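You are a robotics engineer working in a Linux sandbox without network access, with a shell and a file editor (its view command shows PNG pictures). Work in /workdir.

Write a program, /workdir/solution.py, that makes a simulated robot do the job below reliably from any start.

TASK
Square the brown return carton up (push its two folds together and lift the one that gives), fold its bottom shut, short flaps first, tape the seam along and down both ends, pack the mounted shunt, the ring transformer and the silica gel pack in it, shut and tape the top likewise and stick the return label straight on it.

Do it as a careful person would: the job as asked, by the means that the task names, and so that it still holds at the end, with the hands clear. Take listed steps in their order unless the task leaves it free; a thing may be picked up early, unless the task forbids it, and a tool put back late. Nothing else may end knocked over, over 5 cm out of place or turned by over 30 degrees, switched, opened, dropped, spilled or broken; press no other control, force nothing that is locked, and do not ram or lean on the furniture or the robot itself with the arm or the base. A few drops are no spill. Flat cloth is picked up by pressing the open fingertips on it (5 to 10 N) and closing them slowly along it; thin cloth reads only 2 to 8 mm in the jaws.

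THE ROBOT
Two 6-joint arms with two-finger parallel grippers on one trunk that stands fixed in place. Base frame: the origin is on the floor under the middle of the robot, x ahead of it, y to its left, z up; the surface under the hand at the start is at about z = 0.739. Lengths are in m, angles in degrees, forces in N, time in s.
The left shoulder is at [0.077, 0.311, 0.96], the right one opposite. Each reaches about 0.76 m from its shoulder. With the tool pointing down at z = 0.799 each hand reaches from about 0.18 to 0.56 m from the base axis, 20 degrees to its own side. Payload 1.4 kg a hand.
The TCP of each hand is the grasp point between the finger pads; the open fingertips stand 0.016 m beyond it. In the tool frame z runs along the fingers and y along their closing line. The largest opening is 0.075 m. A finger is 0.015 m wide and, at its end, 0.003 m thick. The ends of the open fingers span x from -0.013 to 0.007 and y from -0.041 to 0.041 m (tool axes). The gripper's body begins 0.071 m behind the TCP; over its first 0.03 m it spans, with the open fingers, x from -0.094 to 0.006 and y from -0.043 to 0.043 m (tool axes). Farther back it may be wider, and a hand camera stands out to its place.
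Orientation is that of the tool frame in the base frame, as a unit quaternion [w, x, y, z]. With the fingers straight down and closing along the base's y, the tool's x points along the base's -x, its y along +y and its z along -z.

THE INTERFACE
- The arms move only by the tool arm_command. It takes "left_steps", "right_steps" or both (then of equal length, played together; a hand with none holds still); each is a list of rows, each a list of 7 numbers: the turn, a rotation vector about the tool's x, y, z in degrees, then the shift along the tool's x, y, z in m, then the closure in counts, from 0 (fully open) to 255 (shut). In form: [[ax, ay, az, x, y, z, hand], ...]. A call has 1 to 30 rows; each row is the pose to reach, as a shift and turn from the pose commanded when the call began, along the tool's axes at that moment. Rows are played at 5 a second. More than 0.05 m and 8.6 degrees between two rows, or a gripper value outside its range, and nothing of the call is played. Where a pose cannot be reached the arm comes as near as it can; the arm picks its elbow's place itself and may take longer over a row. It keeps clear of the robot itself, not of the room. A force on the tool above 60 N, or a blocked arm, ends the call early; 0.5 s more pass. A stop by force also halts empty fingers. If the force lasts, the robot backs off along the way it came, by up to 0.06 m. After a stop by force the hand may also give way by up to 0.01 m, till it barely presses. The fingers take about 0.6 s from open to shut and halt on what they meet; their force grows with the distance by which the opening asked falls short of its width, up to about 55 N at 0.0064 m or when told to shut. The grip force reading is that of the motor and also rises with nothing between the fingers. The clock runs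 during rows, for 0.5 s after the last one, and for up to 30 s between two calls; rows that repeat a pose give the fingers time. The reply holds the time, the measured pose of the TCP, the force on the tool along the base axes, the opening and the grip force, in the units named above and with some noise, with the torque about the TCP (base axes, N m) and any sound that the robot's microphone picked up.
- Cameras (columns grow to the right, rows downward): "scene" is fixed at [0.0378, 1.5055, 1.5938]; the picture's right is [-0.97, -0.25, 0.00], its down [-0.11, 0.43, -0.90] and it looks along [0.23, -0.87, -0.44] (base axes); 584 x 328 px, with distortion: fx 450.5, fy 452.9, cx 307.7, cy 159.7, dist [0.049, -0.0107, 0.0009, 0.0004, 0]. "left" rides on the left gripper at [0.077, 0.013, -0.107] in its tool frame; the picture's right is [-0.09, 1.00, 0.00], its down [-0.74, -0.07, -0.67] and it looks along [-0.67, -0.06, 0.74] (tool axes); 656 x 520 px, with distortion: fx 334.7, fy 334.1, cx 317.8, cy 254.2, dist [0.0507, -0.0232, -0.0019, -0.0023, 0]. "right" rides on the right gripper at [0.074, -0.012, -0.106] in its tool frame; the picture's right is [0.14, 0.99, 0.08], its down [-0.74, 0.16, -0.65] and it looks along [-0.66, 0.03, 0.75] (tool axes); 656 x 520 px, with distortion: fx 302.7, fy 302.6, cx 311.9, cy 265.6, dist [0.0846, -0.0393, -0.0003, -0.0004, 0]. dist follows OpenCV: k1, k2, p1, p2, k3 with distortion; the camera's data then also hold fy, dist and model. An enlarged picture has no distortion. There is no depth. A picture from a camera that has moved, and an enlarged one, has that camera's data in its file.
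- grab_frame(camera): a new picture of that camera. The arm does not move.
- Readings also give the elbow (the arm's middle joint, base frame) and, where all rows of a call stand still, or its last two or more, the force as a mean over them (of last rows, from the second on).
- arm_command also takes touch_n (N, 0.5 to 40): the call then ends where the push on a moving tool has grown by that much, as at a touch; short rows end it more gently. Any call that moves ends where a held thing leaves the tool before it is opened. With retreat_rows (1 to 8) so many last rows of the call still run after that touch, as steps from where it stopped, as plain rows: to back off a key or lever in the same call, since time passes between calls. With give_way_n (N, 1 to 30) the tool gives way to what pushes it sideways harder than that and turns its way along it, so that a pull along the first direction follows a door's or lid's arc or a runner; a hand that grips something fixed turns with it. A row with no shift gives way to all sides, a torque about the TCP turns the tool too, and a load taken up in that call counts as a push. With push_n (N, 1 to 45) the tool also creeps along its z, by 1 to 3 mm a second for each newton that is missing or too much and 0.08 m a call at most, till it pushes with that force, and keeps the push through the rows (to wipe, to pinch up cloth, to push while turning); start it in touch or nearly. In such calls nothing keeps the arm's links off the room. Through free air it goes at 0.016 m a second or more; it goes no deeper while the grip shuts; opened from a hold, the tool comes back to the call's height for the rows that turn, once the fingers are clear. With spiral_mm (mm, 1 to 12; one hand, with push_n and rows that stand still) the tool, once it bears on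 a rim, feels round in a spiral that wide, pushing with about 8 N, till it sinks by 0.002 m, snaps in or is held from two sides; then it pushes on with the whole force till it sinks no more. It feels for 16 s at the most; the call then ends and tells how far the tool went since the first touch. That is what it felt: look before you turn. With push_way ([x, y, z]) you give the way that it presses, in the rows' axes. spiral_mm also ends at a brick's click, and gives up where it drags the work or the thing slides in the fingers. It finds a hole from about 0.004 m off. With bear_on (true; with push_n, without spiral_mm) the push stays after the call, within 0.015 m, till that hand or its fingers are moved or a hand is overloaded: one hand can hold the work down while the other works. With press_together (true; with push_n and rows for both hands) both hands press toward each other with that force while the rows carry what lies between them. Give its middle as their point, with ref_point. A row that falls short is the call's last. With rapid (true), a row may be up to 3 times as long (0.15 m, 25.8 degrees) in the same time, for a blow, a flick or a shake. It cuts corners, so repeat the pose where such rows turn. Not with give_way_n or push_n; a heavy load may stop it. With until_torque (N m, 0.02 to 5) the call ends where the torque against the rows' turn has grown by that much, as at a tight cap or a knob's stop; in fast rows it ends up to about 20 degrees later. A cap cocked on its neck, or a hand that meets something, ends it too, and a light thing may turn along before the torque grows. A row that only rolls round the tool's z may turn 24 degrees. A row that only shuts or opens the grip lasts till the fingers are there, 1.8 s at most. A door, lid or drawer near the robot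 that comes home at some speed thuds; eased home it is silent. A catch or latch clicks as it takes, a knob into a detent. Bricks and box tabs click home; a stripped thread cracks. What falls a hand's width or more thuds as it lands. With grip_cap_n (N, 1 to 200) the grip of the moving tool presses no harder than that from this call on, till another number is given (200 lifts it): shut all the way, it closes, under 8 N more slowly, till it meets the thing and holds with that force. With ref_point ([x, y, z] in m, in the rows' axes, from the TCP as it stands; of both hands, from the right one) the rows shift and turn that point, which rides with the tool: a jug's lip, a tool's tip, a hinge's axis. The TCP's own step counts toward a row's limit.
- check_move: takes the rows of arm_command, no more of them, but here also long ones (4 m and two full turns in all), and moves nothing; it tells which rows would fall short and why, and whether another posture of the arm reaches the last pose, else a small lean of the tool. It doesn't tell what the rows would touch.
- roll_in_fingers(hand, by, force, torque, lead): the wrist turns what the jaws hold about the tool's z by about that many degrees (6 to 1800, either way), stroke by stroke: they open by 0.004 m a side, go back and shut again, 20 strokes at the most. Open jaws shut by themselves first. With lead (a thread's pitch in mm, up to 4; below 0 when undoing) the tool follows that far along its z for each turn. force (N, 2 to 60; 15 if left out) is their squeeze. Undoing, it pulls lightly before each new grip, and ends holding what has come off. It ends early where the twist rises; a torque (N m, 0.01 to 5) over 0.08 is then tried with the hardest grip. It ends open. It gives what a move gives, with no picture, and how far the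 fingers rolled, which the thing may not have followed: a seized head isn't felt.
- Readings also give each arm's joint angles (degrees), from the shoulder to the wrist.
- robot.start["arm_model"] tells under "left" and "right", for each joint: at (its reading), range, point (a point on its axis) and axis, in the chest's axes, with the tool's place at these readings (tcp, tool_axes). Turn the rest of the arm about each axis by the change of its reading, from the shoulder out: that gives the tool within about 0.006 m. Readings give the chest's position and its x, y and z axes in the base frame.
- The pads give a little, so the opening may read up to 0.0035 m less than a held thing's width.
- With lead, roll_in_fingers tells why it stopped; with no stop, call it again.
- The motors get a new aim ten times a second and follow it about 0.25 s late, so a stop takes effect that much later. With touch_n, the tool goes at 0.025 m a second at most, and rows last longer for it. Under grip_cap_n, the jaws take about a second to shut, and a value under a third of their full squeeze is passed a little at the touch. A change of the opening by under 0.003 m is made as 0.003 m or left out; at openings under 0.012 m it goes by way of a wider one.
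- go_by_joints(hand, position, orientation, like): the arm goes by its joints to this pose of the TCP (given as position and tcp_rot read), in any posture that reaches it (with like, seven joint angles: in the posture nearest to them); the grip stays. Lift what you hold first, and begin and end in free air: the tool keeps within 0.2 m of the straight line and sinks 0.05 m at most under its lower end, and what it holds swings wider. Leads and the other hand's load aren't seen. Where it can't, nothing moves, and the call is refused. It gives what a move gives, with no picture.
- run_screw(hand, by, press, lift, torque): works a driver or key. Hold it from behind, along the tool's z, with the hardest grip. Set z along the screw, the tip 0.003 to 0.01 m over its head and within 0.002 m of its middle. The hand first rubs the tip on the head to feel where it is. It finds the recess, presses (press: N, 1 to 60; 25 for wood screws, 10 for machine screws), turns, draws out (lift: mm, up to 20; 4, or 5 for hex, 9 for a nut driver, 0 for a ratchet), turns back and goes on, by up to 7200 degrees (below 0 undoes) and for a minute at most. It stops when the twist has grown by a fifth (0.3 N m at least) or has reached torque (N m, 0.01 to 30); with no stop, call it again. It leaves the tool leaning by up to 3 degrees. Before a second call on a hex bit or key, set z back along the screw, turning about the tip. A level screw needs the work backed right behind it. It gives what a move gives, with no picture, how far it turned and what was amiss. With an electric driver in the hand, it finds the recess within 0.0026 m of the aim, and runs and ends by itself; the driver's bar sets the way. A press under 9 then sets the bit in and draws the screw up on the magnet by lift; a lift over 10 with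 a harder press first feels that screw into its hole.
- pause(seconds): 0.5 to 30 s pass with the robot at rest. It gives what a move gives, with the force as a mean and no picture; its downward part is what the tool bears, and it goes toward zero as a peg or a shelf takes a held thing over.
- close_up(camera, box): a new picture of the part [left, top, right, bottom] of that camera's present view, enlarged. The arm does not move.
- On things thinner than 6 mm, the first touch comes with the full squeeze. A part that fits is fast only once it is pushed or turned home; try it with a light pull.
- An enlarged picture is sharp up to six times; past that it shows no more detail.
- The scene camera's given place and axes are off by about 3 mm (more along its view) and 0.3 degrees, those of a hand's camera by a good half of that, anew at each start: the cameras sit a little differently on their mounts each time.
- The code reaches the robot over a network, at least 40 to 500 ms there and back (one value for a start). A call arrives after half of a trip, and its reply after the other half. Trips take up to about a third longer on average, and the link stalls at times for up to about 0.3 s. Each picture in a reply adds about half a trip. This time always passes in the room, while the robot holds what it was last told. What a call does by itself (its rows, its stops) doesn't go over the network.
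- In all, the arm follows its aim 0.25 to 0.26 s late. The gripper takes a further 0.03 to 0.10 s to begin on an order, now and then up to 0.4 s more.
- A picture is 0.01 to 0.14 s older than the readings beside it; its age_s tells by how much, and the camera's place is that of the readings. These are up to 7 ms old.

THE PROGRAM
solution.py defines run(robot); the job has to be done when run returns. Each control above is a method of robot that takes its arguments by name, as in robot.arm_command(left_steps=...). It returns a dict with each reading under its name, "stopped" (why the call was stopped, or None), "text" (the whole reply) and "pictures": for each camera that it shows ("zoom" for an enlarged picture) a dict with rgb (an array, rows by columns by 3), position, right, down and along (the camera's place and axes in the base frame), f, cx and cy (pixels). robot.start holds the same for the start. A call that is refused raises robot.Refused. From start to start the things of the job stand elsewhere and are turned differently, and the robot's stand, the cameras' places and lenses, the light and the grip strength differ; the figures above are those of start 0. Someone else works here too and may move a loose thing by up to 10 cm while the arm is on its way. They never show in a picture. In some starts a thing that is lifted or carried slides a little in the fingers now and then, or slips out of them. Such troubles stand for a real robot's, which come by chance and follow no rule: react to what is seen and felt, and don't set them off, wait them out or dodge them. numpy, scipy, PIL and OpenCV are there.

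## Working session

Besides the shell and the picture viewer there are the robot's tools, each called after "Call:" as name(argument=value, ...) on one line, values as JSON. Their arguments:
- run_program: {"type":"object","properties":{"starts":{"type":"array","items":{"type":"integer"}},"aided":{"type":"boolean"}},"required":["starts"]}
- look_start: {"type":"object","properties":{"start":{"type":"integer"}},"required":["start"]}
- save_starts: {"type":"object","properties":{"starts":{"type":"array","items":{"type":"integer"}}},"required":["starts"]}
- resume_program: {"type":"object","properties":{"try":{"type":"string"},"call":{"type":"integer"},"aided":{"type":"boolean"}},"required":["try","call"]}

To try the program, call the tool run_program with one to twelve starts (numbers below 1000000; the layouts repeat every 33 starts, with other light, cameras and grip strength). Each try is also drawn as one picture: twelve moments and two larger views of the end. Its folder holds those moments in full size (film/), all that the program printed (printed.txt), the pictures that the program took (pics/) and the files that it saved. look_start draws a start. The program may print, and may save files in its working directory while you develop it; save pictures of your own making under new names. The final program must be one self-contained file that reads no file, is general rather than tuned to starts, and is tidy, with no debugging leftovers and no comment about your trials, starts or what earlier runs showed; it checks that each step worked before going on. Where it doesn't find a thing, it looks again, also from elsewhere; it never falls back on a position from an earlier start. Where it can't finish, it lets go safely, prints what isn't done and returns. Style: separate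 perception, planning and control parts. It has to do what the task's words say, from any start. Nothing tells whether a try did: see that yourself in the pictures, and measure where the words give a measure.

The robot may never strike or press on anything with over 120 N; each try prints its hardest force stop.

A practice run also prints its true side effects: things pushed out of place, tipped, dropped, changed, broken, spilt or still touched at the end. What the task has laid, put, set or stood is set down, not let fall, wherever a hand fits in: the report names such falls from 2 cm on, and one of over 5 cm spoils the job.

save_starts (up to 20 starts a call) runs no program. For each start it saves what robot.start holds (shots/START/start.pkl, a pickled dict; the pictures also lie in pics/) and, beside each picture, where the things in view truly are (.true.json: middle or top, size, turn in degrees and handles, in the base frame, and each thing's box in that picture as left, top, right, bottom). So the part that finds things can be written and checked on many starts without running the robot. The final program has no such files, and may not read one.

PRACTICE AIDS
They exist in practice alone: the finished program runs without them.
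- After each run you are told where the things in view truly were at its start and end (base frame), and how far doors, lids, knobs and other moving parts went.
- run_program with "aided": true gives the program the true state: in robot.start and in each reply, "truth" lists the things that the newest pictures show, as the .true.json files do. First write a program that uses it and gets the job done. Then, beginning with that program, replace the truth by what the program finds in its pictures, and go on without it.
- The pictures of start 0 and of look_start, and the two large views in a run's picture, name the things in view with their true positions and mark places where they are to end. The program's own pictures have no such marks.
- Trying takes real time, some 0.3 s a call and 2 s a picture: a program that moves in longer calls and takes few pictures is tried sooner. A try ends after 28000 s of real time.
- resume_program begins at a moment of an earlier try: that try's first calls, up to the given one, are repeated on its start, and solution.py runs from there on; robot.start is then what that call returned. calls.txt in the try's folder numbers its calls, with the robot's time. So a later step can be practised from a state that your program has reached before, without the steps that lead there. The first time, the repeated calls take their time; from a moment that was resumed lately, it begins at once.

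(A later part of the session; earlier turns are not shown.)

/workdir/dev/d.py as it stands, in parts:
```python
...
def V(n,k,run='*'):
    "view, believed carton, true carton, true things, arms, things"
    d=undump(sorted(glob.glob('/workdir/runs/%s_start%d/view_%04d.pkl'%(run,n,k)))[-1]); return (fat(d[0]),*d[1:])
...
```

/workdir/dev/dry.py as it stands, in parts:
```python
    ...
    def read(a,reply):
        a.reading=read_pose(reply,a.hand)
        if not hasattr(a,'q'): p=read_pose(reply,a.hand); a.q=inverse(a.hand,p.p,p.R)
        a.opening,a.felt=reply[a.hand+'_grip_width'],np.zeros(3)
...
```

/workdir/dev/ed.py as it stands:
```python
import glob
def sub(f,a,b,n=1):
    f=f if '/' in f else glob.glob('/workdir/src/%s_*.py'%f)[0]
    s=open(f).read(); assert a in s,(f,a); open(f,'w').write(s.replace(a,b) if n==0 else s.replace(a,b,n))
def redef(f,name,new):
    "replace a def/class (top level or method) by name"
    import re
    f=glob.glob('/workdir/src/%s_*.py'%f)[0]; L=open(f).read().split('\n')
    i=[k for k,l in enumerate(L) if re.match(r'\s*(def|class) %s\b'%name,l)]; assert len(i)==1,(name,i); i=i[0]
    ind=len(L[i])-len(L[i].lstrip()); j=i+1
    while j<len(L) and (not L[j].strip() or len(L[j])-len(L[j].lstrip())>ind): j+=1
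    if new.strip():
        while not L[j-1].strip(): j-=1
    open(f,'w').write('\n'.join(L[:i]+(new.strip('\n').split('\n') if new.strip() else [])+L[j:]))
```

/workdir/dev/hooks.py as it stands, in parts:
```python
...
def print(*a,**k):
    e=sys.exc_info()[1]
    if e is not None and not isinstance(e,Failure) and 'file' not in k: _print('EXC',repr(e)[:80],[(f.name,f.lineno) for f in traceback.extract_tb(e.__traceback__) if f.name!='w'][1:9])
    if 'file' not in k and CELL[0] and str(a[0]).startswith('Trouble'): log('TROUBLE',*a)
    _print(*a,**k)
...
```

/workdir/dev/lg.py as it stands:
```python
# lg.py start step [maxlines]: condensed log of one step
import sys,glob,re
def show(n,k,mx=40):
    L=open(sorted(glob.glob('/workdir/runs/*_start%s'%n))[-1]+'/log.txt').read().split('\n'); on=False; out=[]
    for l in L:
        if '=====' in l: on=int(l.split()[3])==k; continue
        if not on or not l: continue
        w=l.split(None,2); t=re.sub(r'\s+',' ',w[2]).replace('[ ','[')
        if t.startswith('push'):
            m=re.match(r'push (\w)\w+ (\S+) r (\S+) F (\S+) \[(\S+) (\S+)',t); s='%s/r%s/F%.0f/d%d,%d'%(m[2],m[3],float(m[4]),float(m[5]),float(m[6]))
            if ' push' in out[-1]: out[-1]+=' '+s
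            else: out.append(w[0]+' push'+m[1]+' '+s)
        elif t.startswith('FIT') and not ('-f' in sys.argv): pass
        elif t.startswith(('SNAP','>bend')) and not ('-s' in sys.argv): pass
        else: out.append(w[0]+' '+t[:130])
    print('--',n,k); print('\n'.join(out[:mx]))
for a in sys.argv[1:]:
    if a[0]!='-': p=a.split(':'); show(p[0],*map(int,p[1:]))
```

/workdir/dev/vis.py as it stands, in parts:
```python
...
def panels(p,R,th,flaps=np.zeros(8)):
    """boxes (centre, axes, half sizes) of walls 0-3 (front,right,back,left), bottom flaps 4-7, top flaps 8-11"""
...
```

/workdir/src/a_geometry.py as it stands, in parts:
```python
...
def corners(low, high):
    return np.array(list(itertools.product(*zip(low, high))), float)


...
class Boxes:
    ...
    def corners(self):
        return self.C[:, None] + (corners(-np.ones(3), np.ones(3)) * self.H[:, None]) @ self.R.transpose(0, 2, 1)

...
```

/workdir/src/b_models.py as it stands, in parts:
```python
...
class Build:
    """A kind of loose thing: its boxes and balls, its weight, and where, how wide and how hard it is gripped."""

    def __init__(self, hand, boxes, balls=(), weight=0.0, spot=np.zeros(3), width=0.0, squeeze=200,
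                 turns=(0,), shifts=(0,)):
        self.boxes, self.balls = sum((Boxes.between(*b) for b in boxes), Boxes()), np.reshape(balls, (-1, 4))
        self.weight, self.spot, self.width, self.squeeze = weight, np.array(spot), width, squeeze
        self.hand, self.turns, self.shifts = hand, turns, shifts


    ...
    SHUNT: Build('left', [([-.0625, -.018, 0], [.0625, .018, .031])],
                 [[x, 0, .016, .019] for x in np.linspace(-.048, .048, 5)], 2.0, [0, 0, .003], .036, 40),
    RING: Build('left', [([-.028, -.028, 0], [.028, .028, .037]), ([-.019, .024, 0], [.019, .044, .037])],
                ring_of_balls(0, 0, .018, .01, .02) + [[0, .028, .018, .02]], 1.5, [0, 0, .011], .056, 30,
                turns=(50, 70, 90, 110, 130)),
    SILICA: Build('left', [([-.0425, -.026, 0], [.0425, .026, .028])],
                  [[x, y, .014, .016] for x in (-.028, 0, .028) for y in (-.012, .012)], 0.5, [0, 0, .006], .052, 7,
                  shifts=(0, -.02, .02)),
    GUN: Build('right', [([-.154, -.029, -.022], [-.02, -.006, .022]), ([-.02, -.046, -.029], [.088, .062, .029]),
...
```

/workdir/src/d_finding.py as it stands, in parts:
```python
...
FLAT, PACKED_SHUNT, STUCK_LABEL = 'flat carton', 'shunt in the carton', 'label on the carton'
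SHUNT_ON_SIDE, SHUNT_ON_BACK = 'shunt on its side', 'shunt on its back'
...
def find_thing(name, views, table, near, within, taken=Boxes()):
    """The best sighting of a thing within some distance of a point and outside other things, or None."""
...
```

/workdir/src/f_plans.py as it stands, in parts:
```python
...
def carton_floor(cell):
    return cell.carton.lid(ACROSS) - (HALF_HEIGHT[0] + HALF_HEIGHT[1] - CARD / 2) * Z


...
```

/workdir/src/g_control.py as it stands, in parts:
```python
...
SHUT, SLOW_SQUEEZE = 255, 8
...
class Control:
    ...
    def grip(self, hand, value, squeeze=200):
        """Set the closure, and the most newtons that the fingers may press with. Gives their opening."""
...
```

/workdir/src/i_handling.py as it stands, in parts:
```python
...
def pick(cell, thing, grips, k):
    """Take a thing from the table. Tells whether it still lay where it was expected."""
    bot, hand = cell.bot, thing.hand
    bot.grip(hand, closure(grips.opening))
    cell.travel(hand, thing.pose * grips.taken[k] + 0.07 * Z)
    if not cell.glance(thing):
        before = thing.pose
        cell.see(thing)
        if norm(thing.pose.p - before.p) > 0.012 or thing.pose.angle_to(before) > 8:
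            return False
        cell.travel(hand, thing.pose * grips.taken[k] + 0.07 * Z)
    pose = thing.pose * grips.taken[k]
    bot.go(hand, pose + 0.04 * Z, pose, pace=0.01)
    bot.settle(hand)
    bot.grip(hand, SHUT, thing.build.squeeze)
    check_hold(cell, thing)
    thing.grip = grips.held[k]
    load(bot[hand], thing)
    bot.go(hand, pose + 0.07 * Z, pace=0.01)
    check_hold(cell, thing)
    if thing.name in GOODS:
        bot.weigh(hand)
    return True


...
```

Call:
run_program(starts=[218,285,286,287,288,289,290,291], aided=true)

```text
start 218: the program ran to its end; ended at 187 s after 89 calls; force stops 0; side effects: ret gel broken; picture: runs/085_start218/film.png
truly, at the start (base frame, m): brown return carton middle [0.414, 0.092, 0.748], turned -3.0 degrees; mounted shunt middle [0.296, 0.326, 0.76], turned 106.0 degrees; brown return carton inside top [0.411, 0.043, 0.824], turned -3.0 degrees; ring transformer middle [0.443, 0.341, 0.765], turned 140.0 degrees; silica gel pack middle [0.393, 0.477, 0.759], turned -63.0 degrees; return label middle [0.677, -0.362, 0.821], turned -66.0 degrees; brown return carton left bottom flap middle [0.374, 0.004, 0.754], turned to 0.0 degrees (shut 90.0, open 0.0); brown return carton left top flap middle [0.384, 0.184, 0.754], turned to 0.0 degrees (shut 90.0, open 0.0); brown return carton front bottom flap middle [0.408, -0.002, 0.748], turned to 0.0 degrees (shut 90.0, open 0.0); brown return carton front top flap middle [0.419, 0.186, 0.748], turned to 0.0 degrees (shut 90.0, open 0.0); brown return carton left wall middle [0.379, 0.094, 0.754], turned to 2.0 degrees (shut 90.0, open 0.0); brown return carton back top flap middle [0.569, 0.177, 0.757], turned to 0.0 degrees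 (shut 90.0, open 0.0); brown return carton back bottom flap middle [0.558, -0.01, 0.757], turned to 0.0 degrees (shut 90.0, open 0.0); red tape gun middle [0.539, -0.181, 0.775], turned 9.0 degrees; brown return carton back wall middle [0.563, 0.084, 0.757], turned to 178.0 degrees (shut 90.0, open 0.0); brown return carton right top flap middle [0.604, 0.171, 0.75], turned to -0.0 degrees (shut 90.0, open 0.0)
truly, at the end (base frame, m): brown return carton middle [0.414, 0.092, 0.748], turned -3.0 degrees; mounted shunt middle [0.296, 0.326, 0.76], turned 106.0 degrees; brown return carton inside top [0.411, 0.043, 0.824], turned -3.0 degrees; ring transformer middle [0.443, 0.341, 0.765], turned 140.0 degrees; silica gel pack middle [0.394, 0.477, 0.759], turned -60.0 degrees; return label middle [0.677, -0.362, 0.821], turned -66.0 degrees; label feeder middle [0.701, -0.352, 0.783], turned -66.0 degrees; red tape gun middle [0.539, -0.181, 0.775], turned 9.0 degrees; brown return carton left top flap middle [0.384, 0.184, 0.754], turned to 0.0 degrees (shut 90.0, open 0.0); brown return carton front top flap middle [0.419, 0.186, 0.748], turned to 0.0 degrees (shut 90.0, open 0.0); brown return carton back bottom flap middle [0.558, -0.01, 0.757], turned to 0.0 degrees (shut 90.0, open 0.0); brown return carton back top flap middle [0.569, 0.177, 0.757], turned to 0.0 degrees (shut 90.0, open 0.0); brown return carton left wall middle [0.379, 0.094, 0.754], turned to 2.0 degrees (shut 90.0, open 0.0); brown return carton front bottom flap middle [0.408, -0.002, 0.748], turned to 0.0 degrees (shut 90.0, open 0.0); brown return carton back wall middle [0.563, 0.084, 0.757], turned to 178.0 degrees (shut 90.0, open 0.0); brown return carton left bottom flap middle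 [0.374, 0.004, 0.754], turned to 0.0 degrees (shut 90.0, open 0.0)
truly, parts that move: brown return carton left bottom flap turns from 90 (shut) to 0 (open) degrees: 0 at the start, 0 to 0 on the way, 0 at the end; brown return carton left top flap turns from 90 (shut) to 0 (open) degrees: 0 at the start, 0 to 0 on the way, 0 at the end; brown return carton front bottom flap turns from 90 (shut) to 0 (open) degrees: 0 at the start, 0 to 0 on the way, 0 at the end; brown return carton front top flap turns from 90 (shut) to 0 (open) degrees: 0 at the start, 0 to 0 on the way, 0 at the end; brown return carton left wall turns from 90 (shut) to 0 (open) degrees: 2 at the start, 2 to 2 on the way, 2 at the end; brown return carton back top flap turns from 90 (shut) to 0 (open) degrees: 0 at the start, 0 to 0 on the way, 0 at the end; brown return carton back bottom flap turns from 90 (shut) to 0 (open) degrees: 0 at the start, 0 to 0 on the way, 0 at the end; brown return carton back wall turns from 90 (shut) to 0 (open) degrees: 178 at the start, 178 to 178 on the way, 178 at the end
CAPS askew -15.0 w 53.9 7:64.3/8.0 10:64.3/8.4 12:64.3/8.6 14:64.3/8.5 16:63.3/11.8 18:61.7/14.8 21:58.9/17.2 24:57.0/19.7 28:54.5/23.8
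DONE
real 205 cpu 22

start 285: the program ran to its end; ended at 194 s after 91 calls; force stops 0; side effects: ret gel broken; picture: runs/085_start285/film.png
truly, at the start (base frame, m): brown return carton middle [0.49, 0.09, 0.751], turned -118.0 degrees; mounted shunt middle [0.477, 0.356, 0.764], turned 151.0 degrees; brown return carton inside top [0.446, 0.113, 0.827], turned -118.0 degrees; ring transformer middle [0.376, 0.284, 0.766], turned 3.0 degrees; silica gel pack middle [0.693, 0.295, 0.763], turned 164.0 degrees; return label middle [0.369, -0.491, 0.824], turned -72.0 degrees; brown return carton right bottom flap middle [0.325, -0.032, 0.753], turned to -0.0 degrees (shut 90.0, open 0.0); brown return carton back bottom flap middle [0.337, 0.001, 0.76], turned to 0.0 degrees (shut 90.0, open 0.0); brown return carton right wall middle [0.404, -0.074, 0.753], turned to 2.0 degrees (shut 90.0, open 0.0); brown return carton back wall middle [0.42, -0.043, 0.76], turned to 178.0 degrees (shut 90.0, open 0.0); brown return carton left bottom flap middle [0.427, 0.163, 0.757], turned to 0.0 degrees (shut 90.0, open 0.0); brown return carton front bottom flap middle [0.407, 0.134, 0.751], turned to 0.0 degrees (shut 90.0, open 0.0); brown return carton back top flap middle [0.504, -0.086, 0.76], turned to 0.0 degrees (shut 90.0, open 0.0); brown return carton left wall middle [0.506, 0.121, 0.757], turned to 2.0 degrees (shut 90.0, open 0.0); red tape gun middle [0.422, -0.303, 0.778], turned 8.0 degrees; brown return carton front top flap middle [0.573, 0.046, 0.751], turned to 0.0 degrees (shut 90.0, open 0.0)
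truly, at the end (base frame, m): brown return carton middle [0.49, 0.09, 0.751], turned -118.0 degrees; mounted shunt middle [0.477, 0.356, 0.764], turned 151.0 degrees; brown return carton inside top [0.446, 0.113, 0.827], turned -118.0 degrees; ring transformer middle [0.376, 0.284, 0.766], turned 3.0 degrees; silica gel pack middle [0.698, 0.299, 0.763], turned 162.0 degrees; return label middle [0.369, -0.491, 0.824], turned -72.0 degrees; label feeder middle [0.394, -0.483, 0.786], turned -72.0 degrees; brown return carton left top flap middle [0.586, 0.079, 0.757], turned to 0.0 degrees (shut 90.0, open 0.0); brown return carton left wall middle [0.506, 0.121, 0.757], turned to 2.0 degrees (shut 90.0, open 0.0); red tape gun middle [0.422, -0.303, 0.778], turned 8.0 degrees; brown return carton left bottom flap middle [0.427, 0.163, 0.757], turned to 0.0 degrees (shut 90.0, open 0.0); brown return carton front top flap middle [0.573, 0.046, 0.751], turned to 0.0 degrees (shut 90.0, open 0.0); brown return carton front bottom flap middle [0.407, 0.134, 0.751], turned to 0.0 degrees (shut 90.0, open 0.0); brown return carton back top flap middle [0.504, -0.086, 0.76], turned to 0.0 degrees (shut 90.0, open 0.0); brown return carton back wall middle [0.42, -0.043, 0.76], turned to 178.0 degrees (shut 90.0, open 0.0); leaflet middle [0.786, -0.127, 0.881], turned -90.0 degrees
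truly, parts that move: brown return carton right bottom flap turns from 90 (shut) to 0 (open) degrees: -0 at the start, -0 to -0 on the way, -0 at the end; brown return carton back bottom flap turns from 90 (shut) to 0 (open) degrees: 0 at the start, 0 to 0 on the way, 0 at the end; brown return carton right wall turns from 90 (shut) to 0 (open) degrees: 2 at the start, 2 to 2 on the way, 2 at the end; brown return carton back wall turns from 90 (shut) to 0 (open) degrees: 178 at the start, 178 to 178 on the way, 178 at the end; brown return carton left bottom flap turns from 90 (shut) to 0 (open) degrees: 0 at the start, 0 to 0 on the way, 0 at the end; brown return carton front bottom flap turns from 90 (shut) to 0 (open) degrees: 0 at the start, 0 to 0 on the way, 0 at the end; brown return carton back top flap turns from 90 (shut) to 0 (open) degrees: 0 at the start, 0 to 0 on the way, 0 at the end; brown return carton left wall turns from 90 (shut) to 0 (open) degrees: 2 at the start, 2 to 2 on the way, 2 at the end
CAPS askew -15.0 w 51.4 7:60.7/8.7 10:60.7/9.3 12:60.7/8.8 14:60.7/8.6 16:60.3/14.3 18:59.8/15.1 21:59.2/16.9 24:56.7/21.5crack
DONE
real 211 cpu 22

start 286: the program ran to its end; ended at 208 s after 94 calls; force stops 0; side effects: none; picture: runs/085_start286/film.png
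truly, at the start (base frame, m): brown return carton middle [0.454, 0.063, 0.75], turned -68.0 degrees; mounted shunt middle [0.437, 0.248, 0.764], turned -161.0 degrees; brown return carton inside top [0.408, 0.044, 0.826], turned -68.0 degrees; ring transformer middle [0.474, 0.457, 0.766], turned -148.0 degrees; silica gel pack middle [0.552, 0.314, 0.761], turned 55.0 degrees; return label middle [0.386, -0.498, 0.823], turned -65.0 degrees; brown return carton left bottom flap middle [0.357, 0.061, 0.756], turned to 0.0 degrees (shut 90.0, open 0.0); brown return carton front bottom flap middle [0.367, 0.027, 0.75], turned to 0.0 degrees (shut 90.0, open 0.0); brown return carton back bottom flap middle [0.424, -0.112, 0.759], turned to 0.0 degrees (shut 90.0, open 0.0); brown return carton left wall middle [0.441, 0.095, 0.756], turned to 2.0 degrees (shut 90.0, open 0.0); brown return carton back wall middle [0.511, -0.076, 0.759], turned to 178.0 degrees (shut 90.0, open 0.0); brown return carton left top flap middle [0.524, 0.129, 0.756], turned to 0.0 degrees (shut 90.0, open 0.0); brown return carton front top flap middle [0.541, 0.098, 0.75], turned to 0.0 degrees (shut 90.0, open 0.0); red tape gun middle [0.48, -0.27, 0.777], turned -16.0 degrees; brown return carton back top flap middle [0.598, -0.041, 0.759], turned to 0.0 degrees (shut 90.0, open 0.0)
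truly, at the end (base frame, m): mounted shunt middle [0.437, 0.248, 0.764], turned -161.0 degrees; brown return carton inside top [0.408, 0.044, 0.826], turned -68.0 degrees; ring transformer middle [0.474, 0.457, 0.766], turned -148.0 degrees; silica gel pack middle [0.553, 0.313, 0.761], turned 54.0 degrees; return label middle [0.386, -0.498, 0.823], turned -65.0 degrees; brown return carton left top flap middle [0.524, 0.129, 0.756], turned to 0.0 degrees (shut 90.0, open 0.0); label feeder middle [0.409, -0.487, 0.785], turned -65.0 degrees; brown return carton front top flap middle [0.541, 0.098, 0.75], turned to 0.0 degrees (shut 90.0, open 0.0); brown return carton left wall middle [0.441, 0.095, 0.756], turned to 2.0 degrees (shut 90.0, open 0.0); red tape gun middle [0.48, -0.27, 0.777], turned -16.0 degrees; brown return carton left bottom flap middle [0.357, 0.061, 0.756], turned to 0.0 degrees (shut 90.0, open 0.0); brown return carton front bottom flap middle [0.367, 0.027, 0.75], turned to 0.0 degrees (shut 90.0, open 0.0); brown return carton back top flap middle [0.598, -0.041, 0.759], turned to 0.0 degrees (shut 90.0, open 0.0); leaflet middle [0.791, -0.007, 0.881], turned -89.0 degrees; brown return carton back wall middle [0.511, -0.076, 0.759], turned to 178.0 degrees (shut 90.0, open 0.0); brown return carton right bottom flap middle [0.441, -0.143, 0.752], turned to -0.0 degrees (shut 90.0, open 0.0)
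truly, parts that move: brown return carton left bottom flap turns from 90 (shut) to 0 (open) degrees: 0 at the start, 0 to 0 on the way, 0 at the end; brown return carton front bottom flap turns from 90 (shut) to 0 (open) degrees: 0 at the start, 0 to 0 on the way, 0 at the end; brown return carton back bottom flap turns from 90 (shut) to 0 (open) degrees: 0 at the start, 0 to 0 on the way, 0 at the end; brown return carton left wall turns from 90 (shut) to 0 (open) degrees: 2 at the start, 2 to 2 on the way, 2 at the end; brown return carton back wall turns from 90 (shut) to 0 (open) degrees: 178 at the start, 178 to 178 on the way, 178 at the end; brown return carton left top flap turns from 90 (shut) to 0 (open) degrees: 0 at the start, 0 to 0 on the way, 0 at the end; brown return carton front top flap turns from 90 (shut) to 0 (open) degrees: 0 at the start, 0 to 0 on the way, 0 at the end; brown return carton back top flap turns from 90 (shut) to 0 (open) degrees: 0 at the start, 0 to 0 on the way, 0 at the end
CAPS askew -15.0 w 53.5 7:61.7/9.2 10:61.7/9.3 12:61.7/9.4 14:61.7/9.5 16:61.3/15.0 18:61.3/14.8 21:61.1/20.3 24:61.1/20.9 28:60.9/26.7
DONE
real 216 cpu 21

start 287: the program ran to its end; ended at 204 s after 90 calls; force stops 0; side effects: none; picture: runs/085_start287/film.png
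truly, at the start (base frame, m): brown return carton middle [0.469, 0.102, 0.751], turned -114.0 degrees; mounted shunt middle [0.475, 0.313, 0.764], turned -121.0 degrees; brown return carton inside top [0.424, 0.123, 0.827], turned -114.0 degrees; ring transformer middle [0.37, 0.369, 0.767], turned 84.0 degrees; silica gel pack middle [0.275, 0.131, 0.762], turned 51.0 degrees; return label middle [0.48, -0.457, 0.824], turned -92.0 degrees; brown return carton back bottom flap middle [0.321, 0.005, 0.76], turned to 0.0 degrees (shut 90.0, open 0.0); brown return carton right bottom flap middle [0.31, -0.029, 0.753], turned to -0.0 degrees (shut 90.0, open 0.0); brown return carton back wall middle [0.407, -0.034, 0.76], turned to 178.0 degrees (shut 90.0, open 0.0); brown return carton left bottom flap middle [0.401, 0.171, 0.757], turned to 0.0 degrees (shut 90.0, open 0.0); brown return carton front bottom flap middle [0.383, 0.141, 0.751], turned to 0.0 degrees (shut 90.0, open 0.0); brown return carton back top flap middle [0.492, -0.073, 0.76], turned to 0.0 degrees (shut 90.0, open 0.0); brown return carton left wall middle [0.483, 0.134, 0.757], turned to 2.0 degrees (shut 90.0, open 0.0); red tape gun middle [0.446, -0.266, 0.778], turned 2.0 degrees; brown return carton front top flap middle [0.554, 0.064, 0.751], turned to 0.0 degrees (shut 90.0, open 0.0); brown return carton left top flap middle [0.565, 0.097, 0.757], turned to 0.0 degrees (shut 90.0, open 0.0)
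truly, at the end (base frame, m): brown return carton middle [0.469, 0.102, 0.751], turned -114.0 degrees; mounted shunt middle [0.475, 0.313, 0.764], turned -121.0 degrees; brown return carton inside top [0.424, 0.123, 0.827], turned -114.0 degrees; ring transformer middle [0.37, 0.369, 0.767], turned 84.0 degrees; silica gel pack middle [0.277, 0.13, 0.762], turned 52.0 degrees; return label middle [0.48, -0.457, 0.824], turned -92.0 degrees; brown return carton back bottom flap middle [0.321, 0.005, 0.76], turned to 0.0 degrees (shut 90.0, open 0.0); brown return carton front bottom flap middle [0.383, 0.141, 0.751], turned to 0.0 degrees (shut 90.0, open 0.0); brown return carton right bottom flap middle [0.31, -0.029, 0.753], turned to -0.0 degrees (shut 90.0, open 0.0); brown return carton left bottom flap middle [0.401, 0.171, 0.757], turned to 0.0 degrees (shut 90.0, open 0.0); label feeder middle [0.506, -0.458, 0.786], turned -92.0 degrees; brown return carton back wall middle [0.407, -0.034, 0.76], turned to 178.0 degrees (shut 90.0, open 0.0); brown return carton left wall middle [0.483, 0.134, 0.757], turned to 2.0 degrees (shut 90.0, open 0.0); red tape gun middle [0.446, -0.266, 0.778], turned 2.0 degrees; brown return carton back top flap middle [0.492, -0.073, 0.76], turned to 0.0 degrees (shut 90.0, open 0.0); brown return carton front top flap middle [0.554, 0.064, 0.751], turned to 0.0 degrees (shut 90.0, open 0.0)
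truly, parts that move: brown return carton back bottom flap turns from 90 (shut) to 0 (open) degrees: 0 at the start, 0 to 0 on the way, 0 at the end; brown return carton right bottom flap turns from 90 (shut) to 0 (open) degrees: -0 at the start, -0 to -0 on the way, -0 at the end; brown return carton back wall turns from 90 (shut) to 0 (open) degrees: 178 at the start, 178 to 178 on the way, 178 at the end; brown return carton left bottom flap turns from 90 (shut) to 0 (open) degrees: 0 at the start, 0 to 0 on the way, 0 at the end; brown return carton front bottom flap turns from 90 (shut) to 0 (open) degrees: 0 at the start, 0 to 0 on the way, 0 at the end; brown return carton back top flap turns from 90 (shut) to 0 (open) degrees: 0 at the start, 0 to 0 on the way, 0 at the end; brown return carton left wall turns from 90 (shut) to 0 (open) degrees: 2 at the start, 2 to 2 on the way, 2 at the end; brown return carton front top flap turns from 90 (shut) to 0 (open) degrees: 0 at the start, 0 to 0 on the way, 0 at the end
CAPS askew 15.0 w 53.4 7:63.4/6.4 10:63.4/6.8 12:63.3/9.2 14:62.9/14.4 16:62.9/14.8 18:62.9/14.5 21:62.7/19.5 24:62.5/25.2 28:62.5/25.1
DONE
real 213 cpu 22

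start 288: the program ran to its end; ended at 197 s after 90 calls; force stops 0; side effects: ret gel broken; picture: runs/085_start288/film.png
truly, at the start (base frame, m): brown return carton middle [0.417, 0.166, 0.743], turned -84.0 degrees; mounted shunt middle [0.405, 0.328, 0.756], turned 6.0 degrees; brown return carton inside top [0.368, 0.161, 0.82], turned -84.0 degrees; ring transformer middle [0.538, 0.474, 0.759], turned -177.0 degrees; silica gel pack middle [0.309, 0.492, 0.756], turned -82.0 degrees; return label middle [0.574, -0.335, 0.817], turned -84.0 degrees; brown return carton back bottom flap middle [0.339, 0.007, 0.752], turned to 0.0 degrees (shut 90.0, open 0.0); brown return carton front bottom flap middle [0.324, 0.157, 0.743], turned to 0.0 degrees (shut 90.0, open 0.0); brown return carton back wall middle [0.433, 0.017, 0.752], turned to 178.0 degrees (shut 90.0, open 0.0); brown return carton left bottom flap middle [0.324, 0.192, 0.75], turned to 0.0 degrees (shut 90.0, open 0.0); brown return carton left wall middle [0.414, 0.201, 0.75], turned to 2.0 degrees (shut 90.0, open 0.0); brown return carton back top flap middle [0.526, 0.027, 0.752], turned to 0.0 degrees (shut 90.0, open 0.0); brown return carton left top flap middle [0.503, 0.21, 0.75], turned to 0.0 degrees (shut 90.0, open 0.0); red tape gun middle [0.461, -0.202, 0.771], turned 20.0 degrees; brown return carton front top flap middle [0.511, 0.176, 0.743], turned to 0.0 degrees (shut 90.0, open 0.0)
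truly, at the end (base frame, m): brown return carton middle [0.417, 0.166, 0.743], turned -84.0 degrees; mounted shunt middle [0.405, 0.328, 0.756], turned 6.0 degrees; brown return carton inside top [0.368, 0.161, 0.82], turned -84.0 degrees; ring transformer middle [0.538, 0.474, 0.759], turned -177.0 degrees; silica gel pack middle [0.311, 0.492, 0.756], turned -82.0 degrees; return label middle [0.574, -0.335, 0.817], turned -84.0 degrees; label feeder middle [0.6, -0.333, 0.779], turned -84.0 degrees; red tape gun middle [0.461, -0.202, 0.771], turned 20.0 degrees; brown return carton left bottom flap middle [0.324, 0.192, 0.75], turned to 0.0 degrees (shut 90.0, open 0.0); brown return carton left wall middle [0.414, 0.201, 0.75], turned to 2.0 degrees (shut 90.0, open 0.0); brown return carton front bottom flap middle [0.324, 0.157, 0.743], turned to 0.0 degrees (shut 90.0, open 0.0); brown return carton left top flap middle [0.503, 0.21, 0.75], turned to 0.0 degrees (shut 90.0, open 0.0); brown return carton back top flap middle [0.526, 0.027, 0.752], turned to 0.0 degrees (shut 90.0, open 0.0); brown return carton back wall middle [0.433, 0.017, 0.752], turned to 178.0 degrees (shut 90.0, open 0.0); brown return carton back bottom flap middle [0.339, 0.007, 0.752], turned to 0.0 degrees (shut 90.0, open 0.0)
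truly, parts that move: brown return carton back bottom flap turns from 90 (shut) to 0 (open) degrees: 0 at the start, 0 to 0 on the way, 0 at the end; brown return carton front bottom flap turns from 90 (shut) to 0 (open) degrees: 0 at the start, 0 to 0 on the way, 0 at the end; brown return carton back wall turns from 90 (shut) to 0 (open) degrees: 178 at the start, 178 to 178 on the way, 178 at the end; brown return carton left bottom flap turns from 90 (shut) to 0 (open) degrees: 0 at the start, 0 to 0 on the way, 0 at the end; brown return carton left wall turns from 90 (shut) to 0 (open) degrees: 2 at the start, 2 to 2 on the way, 2 at the end; brown return carton back top flap turns from 90 (shut) to 0 (open) degrees: 0 at the start, 0 to 0 on the way, 0 at the end; brown return carton left top flap turns from 90 (shut) to 0 (open) degrees: 0 at the start, 0 to 0 on the way, 0 at the end; brown return carton front top flap turns from 90 (shut) to 0 (open) degrees: 0 at the start, 0 to 0 on the way, 0 at the end
CAPS askew -15.0 w 51.5 7:59.6/9.6 10:59.6/9.4 12:59.6/9.9 14:59.6/9.4 16:59.2/14.1 18:59.0/14.0 21:57.2/16.7 24:55.7/19.8crack
DONE
real 210 cpu 22

start 289: the program ran to its end; ended at 221 s after 93 calls; force stops 0; side effects: none; picture: runs/085_start289/film.png
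truly, at the start (base frame, m): brown return carton middle [0.35, 0.068, 0.733], turned -93.0 degrees; mounted shunt middle [0.51, 0.279, 0.746], turned 92.0 degrees; brown return carton inside top [0.3, 0.07, 0.81], turned -93.0 degrees; ring transformer middle [0.403, 0.275, 0.748], turned -37.0 degrees; silica gel pack middle [0.392, 0.42, 0.746], turned 66.0 degrees; return label middle [0.649, -0.419, 0.807], turned -107.0 degrees; brown return carton back bottom flap middle [0.249, -0.077, 0.742], turned to 0.0 degrees (shut 90.0, open 0.0); brown return carton back wall middle [0.343, -0.082, 0.742], turned to 178.0 degrees (shut 90.0, open 0.0); brown return carton left wall middle [0.351, 0.103, 0.74], turned to 2.0 degrees (shut 90.0, open 0.0); brown return carton front bottom flap middle [0.256, 0.072, 0.733], turned to 0.0 degrees (shut 90.0, open 0.0); brown return carton left top flap middle [0.441, 0.099, 0.74], turned to 0.0 degrees (shut 90.0, open 0.0); brown return carton left bottom flap middle [0.262, 0.107, 0.74], turned to 0.0 degrees (shut 90.0, open 0.0); brown return carton back top flap middle [0.437, -0.086, 0.742], turned to 0.0 degrees (shut 90.0, open 0.0); brown return carton front top flap middle [0.444, 0.064, 0.733], turned to 0.0 degrees (shut 90.0, open 0.0); red tape gun middle [0.477, -0.253, 0.76], turned 17.0 degrees; leaflet middle [0.759, 0.048, 0.864], turned -95.0 degrees
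truly, at the end (base frame, m): mounted shunt middle [0.51, 0.279, 0.746], turned 92.0 degrees; brown return carton inside top [0.3, 0.07, 0.81], turned -93.0 degrees; ring transformer middle [0.403, 0.275, 0.748], turned -37.0 degrees; silica gel pack middle [0.394, 0.417, 0.746], turned 58.0 degrees; return label middle [0.649, -0.419, 0.807], turned -107.0 degrees; label feeder middle [0.673, -0.426, 0.769], turned -107.0 degrees; red tape gun middle [0.477, -0.253, 0.76], turned 17.0 degrees; brown return carton left wall middle [0.351, 0.103, 0.74], turned to 2.0 degrees (shut 90.0, open 0.0); brown return carton left top flap middle [0.441, 0.099, 0.74], turned to 0.0 degrees (shut 90.0, open 0.0); brown return carton left bottom flap middle [0.262, 0.107, 0.74], turned to 0.0 degrees (shut 90.0, open 0.0); brown return carton front top flap middle [0.444, 0.064, 0.733], turned to 0.0 degrees (shut 90.0, open 0.0); brown return carton front bottom flap middle [0.256, 0.072, 0.733], turned to 0.0 degrees (shut 90.0, open 0.0); brown return carton back top flap middle [0.437, -0.086, 0.742], turned to 0.0 degrees (shut 90.0, open 0.0); brown return carton right wall middle [0.341, -0.117, 0.736], turned to 2.0 degrees (shut 90.0, open 0.0)
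truly, parts that move: brown return carton back bottom flap turns from 90 (shut) to 0 (open) degrees: 0 at the start, 0 to 0 on the way, 0 at the end; brown return carton back wall turns from 90 (shut) to 0 (open) degrees: 178 at the start, 178 to 178 on the way, 178 at the end; brown return carton left wall turns from 90 (shut) to 0 (open) degrees: 2 at the start, 2 to 2 on the way, 2 at the end; brown return carton front bottom flap turns from 90 (shut) to 0 (open) degrees: 0 at the start, 0 to 0 on the way, 0 at the end; brown return carton left top flap turns from 90 (shut) to 0 (open) degrees: 0 at the start, 0 to 0 on the way, 0 at the end; brown return carton left bottom flap turns from 90 (shut) to 0 (open) degrees: 0 at the start, 0 to 0 on the way, 0 at the end; brown return carton back top flap turns from 90 (shut) to 0 (open) degrees: 0 at the start, 0 to 0 on the way, 0 at the end; brown return carton front top flap turns from 90 (shut) to 0 (open) degrees: 0 at the start, 0 to 0 on the way, 0 at the end
CAPS askew -15.0 w 54.3 7:59.9/6.9 10:59.9/6.5 12:59.4/8.7 14:59.3/11.0 16:59.0/15.6 18:59.0/15.9 21:58.6/21.4 24:58.6/21.7 28:58.4/27.9
DONE
real 225 cpu 22

start 290: the program ran to its end; ended at 203 s after 95 calls; force stops 0; side effects: none; picture: runs/085_start290/film.png
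truly, at the start (base frame, m): brown return carton middle [0.465, 0.173, 0.732], turned -104.0 degrees; mounted shunt middle [0.493, 0.56, 0.745], turned -152.0 degrees; brown return carton inside top [0.417, 0.185, 0.809], turned -104.0 degrees; ring transformer middle [0.456, 0.351, 0.75], turned 176.0 degrees; silica gel pack middle [0.65, 0.322, 0.744], turned 1.0 degrees; return label middle [0.511, -0.42, 0.806], turned -72.0 degrees; brown return carton left bottom flap middle [0.386, 0.229, 0.739], turned to 0.0 degrees (shut 90.0, open 0.0); brown return carton back bottom flap middle [0.337, 0.051, 0.741], turned to 0.0 degrees (shut 90.0, open 0.0); brown return carton front bottom flap middle [0.374, 0.196, 0.732], turned to 0.0 degrees (shut 90.0, open 0.0); brown return carton back wall middle [0.428, 0.028, 0.741], turned to 178.0 degrees (shut 90.0, open 0.0); brown return carton left wall middle [0.474, 0.207, 0.739], turned to 2.0 degrees (shut 90.0, open 0.0); brown return carton back top flap middle [0.519, 0.005, 0.741], turned to 0.0 degrees (shut 90.0, open 0.0); brown return carton left top flap middle [0.561, 0.185, 0.739], turned to 0.0 degrees (shut 90.0, open 0.0); brown return carton front top flap middle [0.556, 0.15, 0.732], turned to 0.0 degrees (shut 90.0, open 0.0); red tape gun middle [0.552, -0.241, 0.759], turned -5.0 degrees
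truly, at the end (base frame, m): brown return carton middle [0.465, 0.173, 0.732], turned -104.0 degrees; mounted shunt middle [0.493, 0.56, 0.745], turned -152.0 degrees; brown return carton inside top [0.417, 0.185, 0.809], turned -104.0 degrees; ring transformer middle [0.456, 0.351, 0.75], turned 176.0 degrees; silica gel pack middle [0.709, 0.272, 0.744], turned 2.0 degrees; return label middle [0.511, -0.42, 0.806], turned -72.0 degrees; brown return carton left top flap middle [0.561, 0.185, 0.739], turned to 0.0 degrees (shut 90.0, open 0.0); brown return carton front top flap middle [0.556, 0.15, 0.732], turned to 0.0 degrees (shut 90.0, open 0.0); brown return carton left wall middle [0.474, 0.207, 0.739], turned to 2.0 degrees (shut 90.0, open 0.0); label feeder middle [0.536, -0.412, 0.768], turned -72.0 degrees; red tape gun middle [0.552, -0.241, 0.759], turned -5.0 degrees; brown return carton left bottom flap middle [0.386, 0.229, 0.739], turned to 0.0 degrees (shut 90.0, open 0.0); brown return carton front bottom flap middle [0.374, 0.196, 0.732], turned to 0.0 degrees (shut 90.0, open 0.0); leaflet middle [0.86, 0.084, 0.863], turned -90.0 degrees; brown return carton back top flap middle [0.519, 0.005, 0.741], turned to 0.0 degrees (shut 90.0, open 0.0); brown return carton back wall middle [0.428, 0.028, 0.741], turned to 178.0 degrees (shut 90.0, open 0.0)
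truly, parts that move: brown return carton left bottom flap turns from 90 (shut) to 0 (open) degrees: 0 at the start, 0 to 0 on the way, 0 at the end; brown return carton back bottom flap turns from 90 (shut) to 0 (open) degrees: 0 at the start, 0 to 0 on the way, 0 at the end; brown return carton front bottom flap turns from 90 (shut) to 0 (open) degrees: 0 at the start, 0 to 0 on the way, 0 at the end; brown return carton back wall turns from 90 (shut) to 0 (open) degrees: 178 at the start, 178 to 178 on the way, 178 at the end; brown return carton left wall turns from 90 (shut) to 0 (open) degrees: 2 at the start, 2 to 2 on the way, 2 at the end; brown return carton back top flap turns from 90 (shut) to 0 (open) degrees: 0 at the start, 0 to 0 on the way, 0 at the end; brown return carton left top flap turns from 90 (shut) to 0 (open) degrees: 0 at the start, 0 to 0 on the way, 0 at the end; brown return carton front top flap turns from 90 (shut) to 0 (open) degrees: 0 at the start, 0 to 0 on the way, 0 at the end
CAPS askew -15.0 w 50.8 7:0.5/0.0 10:0.5/0.0 12:0.5/0.1 14:0.5/0.0 16:0.5/0.0 18:0.5/0.1 21:0.5/0.0 24:0.5/0.0 28:0.5/0.0
DONE
real 198 cpu 22

start 291: the program ran to its end; ended at 201 s after 92 calls; force stops 0; side effects: none; picture: runs/085_start291/film.png
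truly, at the start (base frame, m): brown return carton middle [0.373, -0.071, 0.736], turned -111.0 degrees; mounted shunt middle [0.649, 0.01, 0.748], turned -27.0 degrees; brown return carton inside top [0.327, -0.054, 0.813], turned -111.0 degrees; ring transformer middle [0.452, 0.137, 0.751], turned 120.0 degrees; silica gel pack middle [0.613, 0.124, 0.747], turned 94.0 degrees; return label middle [0.503, -0.638, 0.809], turned -110.0 degrees; brown return carton back wall middle [0.319, -0.211, 0.745], turned to 178.0 degrees (shut 90.0, open 0.0); brown return carton back top flap middle [0.407, -0.245, 0.745], turned to 0.0 degrees (shut 90.0, open 0.0); brown return carton back bottom flap middle [0.232, -0.178, 0.745], turned to 0.0 degrees (shut 90.0, open 0.0); red tape gun middle [0.323, -0.429, 0.763], turned -23.0 degrees; brown return carton front top flap middle [0.46, -0.105, 0.736], turned to 0.0 degrees (shut 90.0, open 0.0); brown return carton front bottom flap middle [0.285, -0.038, 0.736], turned to 0.0 degrees (shut 90.0, open 0.0); brown return carton left wall middle [0.385, -0.038, 0.742], turned to 2.0 degrees (shut 90.0, open 0.0); brown return carton left top flap middle [0.469, -0.071, 0.742], turned to 0.0 degrees (shut 90.0, open 0.0); brown return carton left bottom flap middle [0.301, -0.006, 0.742], turned to 0.0 degrees (shut 90.0, open 0.0)
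truly, at the end (base frame, m): brown return carton middle [0.373, -0.071, 0.736], turned -111.0 degrees; mounted shunt middle [0.649, 0.01, 0.748], turned -27.0 degrees; ring transformer middle [0.452, 0.137, 0.751], turned 120.0 degrees; silica gel pack middle [0.615, 0.123, 0.747], turned 101.0 degrees; return label middle [0.503, -0.638, 0.809], turned -110.0 degrees; label feeder middle [0.528, -0.647, 0.772], turned -110.0 degrees; brown return carton left top flap middle [0.469, -0.071, 0.742], turned to 0.0 degrees (shut 90.0, open 0.0); red tape gun middle [0.323, -0.429, 0.763], turned -23.0 degrees; brown return carton left wall middle [0.385, -0.038, 0.742], turned to 2.0 degrees (shut 90.0, open 0.0); brown return carton front top flap middle [0.46, -0.105, 0.736], turned to 0.0 degrees (shut 90.0, open 0.0); brown return carton left bottom flap middle [0.301, -0.006, 0.742], turned to 0.0 degrees (shut 90.0, open 0.0); brown return carton right top flap middle [0.391, -0.276, 0.738], turned to -0.0 degrees (shut 90.0, open 0.0); brown return carton front bottom flap middle [0.285, -0.038, 0.736], turned to 0.0 degrees (shut 90.0, open 0.0); brown return carton back top flap middle [0.407, -0.245, 0.745], turned to 0.0 degrees (shut 90.0, open 0.0); leaflet middle [0.75, -0.295, 0.867], turned -103.0 degrees; brown return carton right wall middle [0.307, -0.244, 0.738], turned to 2.0 degrees (shut 90.0, open 0.0)
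truly, parts that move: brown return carton back wall turns from 90 (shut) to 0 (open) degrees: 178 at the start, 178 to 178 on the way, 178 at the end; brown return carton back top flap turns from 90 (shut) to 0 (open) degrees: 0 at the start, 0 to 0 on the way, 0 at the end; brown return carton back bottom flap turns from 90 (shut) to 0 (open) degrees: 0 at the start, 0 to 0 on the way, 0 at the end; brown return carton front top flap turns from 90 (shut) to 0 (open) degrees: 0 at the start, 0 to 0 on the way, 0 at the end; brown return carton front bottom flap turns from 90 (shut) to 0 (open) degrees: 0 at the start, 0 to 0 on the way, 0 at the end; brown return carton left wall turns from 90 (shut) to 0 (open) degrees: 2 at the start, 2 to 2 on the way, 2 at the end; brown return carton left top flap turns from 90 (shut) to 0 (open) degrees: 0 at the start, 0 to 0 on the way, 0 at the end; brown return carton left bottom flap turns from 90 (shut) to 0 (open) degrees: 0 at the start, 0 to 0 on the way, 0 at the end
CAPS askew 15.0 w 49.0 7:50.3/9.5 10:50.3/9.2 12:50.3/9.3 14:50.3/9.2 16:50.0/13.1 18:50.0/14.5 21:49.6/18.6 24:49.2/23.9 28:48.5/25.2
DONE
real 220 cpu 22
```

```bash
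cd /workdir && python3 - <<'E'
exec(open('dev/ed.py').read())
sub('b','''its weight, and where, how wide and how hard it is gripped."""

    def __init__(self, hand, boxes, balls=(), weight=0.0, spot=np.zeros(3), width=0.0, squeeze=200,''','''its weight, and where and how wide it is gripped.

    The fingers press with each of its `squeezes` in turn, so that a frail thing can be met gently."""

    def __init__(self, hand, boxes, balls=(), weight=0.0, spot=np.zeros(3), width=0.0, squeezes=(200,),''')
sub('b',"self.width, self.squeeze = weight, np.array(spot), width, squeeze","self.width, self.squeezes = weight, np.array(spot), width, squeezes")
sub('b',".036, 40),",".036, (40,)),")
sub('b',".056, 30,",".056, (30,),")
sub('b',""".052, 7,
                  shifts=""",""".052,
                  (7, 12), shifts=""")
sub('i',"""    bot.grip(hand, SHUT, thing.build.squeeze)
""","""    for squeeze in thing.build.squeezes:
        bot.grip(hand, SHUT, squeeze)
""")
E
grep -n "\.squeeze\b" src/*.py dev/hooks.py dev/dry.py; for n in 285 286 287 288 289 290 291; do python3 dev/lg.py $n:0:30 | cut -c1-110 | grep -v "^[0-9]* FIND .*m [01]\.[89]\|m 1.00"; done; cat > /tmp/t.py <<'E'
exec(open('/workdir/dev/d.py').read())
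for k in (618,620,622):
    v,c,*_=V(271,k)
    class C: carton=c; table=c.panels.corners()[...,2].min()
    floor=carton_floor(C)
    for f in (PACKED_SHUNT,SHUNT_ON_SIDE,SHUNT_ON_BACK):
        s=find_thing(f,[v],floor.p[2],floor.p,.1); print(k,f,s and (s.match,s.visible))
E
python3 /tmp/t.py
```

```text
src/g_control.py:25:        self.bearing, self.adrift, self.idle, self.squeeze = False, True, True, 200
src/g_control.py:234:        if (value, squeeze) != (arm.grip, arm.squeeze):
src/g_control.py:235:            options = {} if squeeze == arm.squeeze else {'grip_cap_n': squeeze}
src/g_control.py:236:            arm.grip, arm.squeeze = value, squeeze
-- 285 0
8 FLAT ERR [-5 17 -9] r [-0. 0.1 -0.4] op 0.0 fl [0 0 0 0 0 0 0 0]
42 CAL 14 ERR [3 -2 -3] r [-0. 0. -0.2] op 0.0 fl [0 0 0 0 0 0 0 0]
53 DESK [0.261 0.005 0.746] -11.999999999987827 0.6075 leaflet [0.676 -0.127 0.746]
61 FIND silica gel pack [50, 52] None
63 FIND silica gel pack [63] [0.702 0.297] 162 m 0.76 v 1.00 s 0.99 ERR [5. 5.] -1.4
-- 286 0
7 FLAT ERR [-11 7 -8] r [0. 0. 2.3] op 0.0 fl [0 0 0 0 0 0 0 0]
43 CAL 14 ERR [6 -3 -1] r [-0. 0. -0.6] op 0.0 fl [0 0 0 0 0 0 0 0]
54 DESK [0.227 -0.024 0.746] -2.249999999997749 0.605 leaflet [0.684 -0.002 0.746]
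60 FIND mounted shunt [60] [0.445 0.247] -161 m 0.78 v 1.00 s 0.96 ERR [-0. 1.] 0.4
-- 287 0
7 FLAT ERR [-8 -2 -9] r [0. 0. 0.9] op 0.0 fl [0 0 0 0 0 0 0 0]
42 CAL 14 ERR [5 -6 -4] r [-0. 0. -0.5] op 0.0 fl [0 0 0 0 0 0 0 0]
52 DESK [0.211 0. 0.744] -2.249999999997749 0.5875 leaflet [0.656 0.028 0.744]
-- 288 0
8 FLAT ERR [-7 -15 -1] r [-0.2 -0. -2.7] op 0.0 fl [0 0 0 0 0 0 0 0]
44 CAL 14 ERR [-1 -1 -2] r [-0. -0. 0.2] op 0.0 fl [0 0 0 0 0 0 0 0]
55 DESK [0.226 0.059 0.739] 5.999999999993977 0.59 leaflet [0.705 0.138 0.739]
59 FIND mounted shunt [51, 53] [0.403 0.332] 6 m 0.77 v 1.00 s 1.05 ERR [1. 5.] 0.2
61 FIND mounted shunt [61] [0.401 0.327] 6 m 0.79 v 1.00 s 1.06 ERR [-2. 1.] -0.3
-- 289 0
7 FLAT None
9 FLAT ERR [6 -7 9] r [-0.2 0. -3.2] op 0.0 fl [0 0 0 0 0 0 0 0]
45 CAL 14 ERR [-9 -7 -3] r [-0. 0. -0.6] op 0.0 fl [0 0 0 0 0 0 0 0]
55 DESK [0.207 -0.01 0.728] -0.7499999999992499 0.6025 leaflet [0.643 0.06 0.728]
55 FIND tape gun [52, 54] [0.469 -0.266] 17 m 0.70 v 0.86 s 1.00 ERR [4. -5.] 0.8
59 FIND mounted shunt [52, 54] [0.502 0.277] 92 m 0.69 v 1.00 s 1.01 ERR [-1. 7.] 0.3
61 FIND ring transformer [52, 54] [0.392 0.269] -35 m 0.75 v 1.00 s 0.96 ERR [0. 8.] 2.4
-- 290 0
8 FLAT ERR [9 12 10] r [-0.2 0. 2. ] op 0.0 fl [0 0 0 0 0 0 0 0]
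44 CAL 14 ERR [-2 -4 -3] r [-0. 0. -0.2] op 0.0 fl [0 0 0 0 0 0 0 0]
55 DESK [0.269 0.049 0.727] 0.0 0.6025 leaflet [0.754 0.083 0.727]
59 FIND mounted shunt [51, 53] [0.495 0.564] 28 m 0.79 v 1.00 s 0.99 ERR [3. 8.] -0.0
-- 291 0
8 FLAT ERR [25 -56 6] r [0.1 -0. 4.6] op 0.0 fl [0 0 0 0 0 0 0 0]
42 CAL 14 ERR [-5 2 1] r [-0. 0. 0.4] op 0.0 fl [0 0 0 0 0 0 0 0]
52 DESK [0.206 -0.126 0.735] -11.999999999987827 0.605 leaflet [0.642 -0.264 0.735]
618 shunt in the carton None
618 shunt on its side None
618 shunt on its back (0.8436805747603244, 0.9998031883487503)
620 shunt in the carton None
620 shunt on its side None
620 shunt on its back (0.880152420197606, 0.9998098497813273)
622 shunt in the carton None
622 shunt on its side None
622 shunt on its back (0.8434857661509229, 0.9283551967709385)
```

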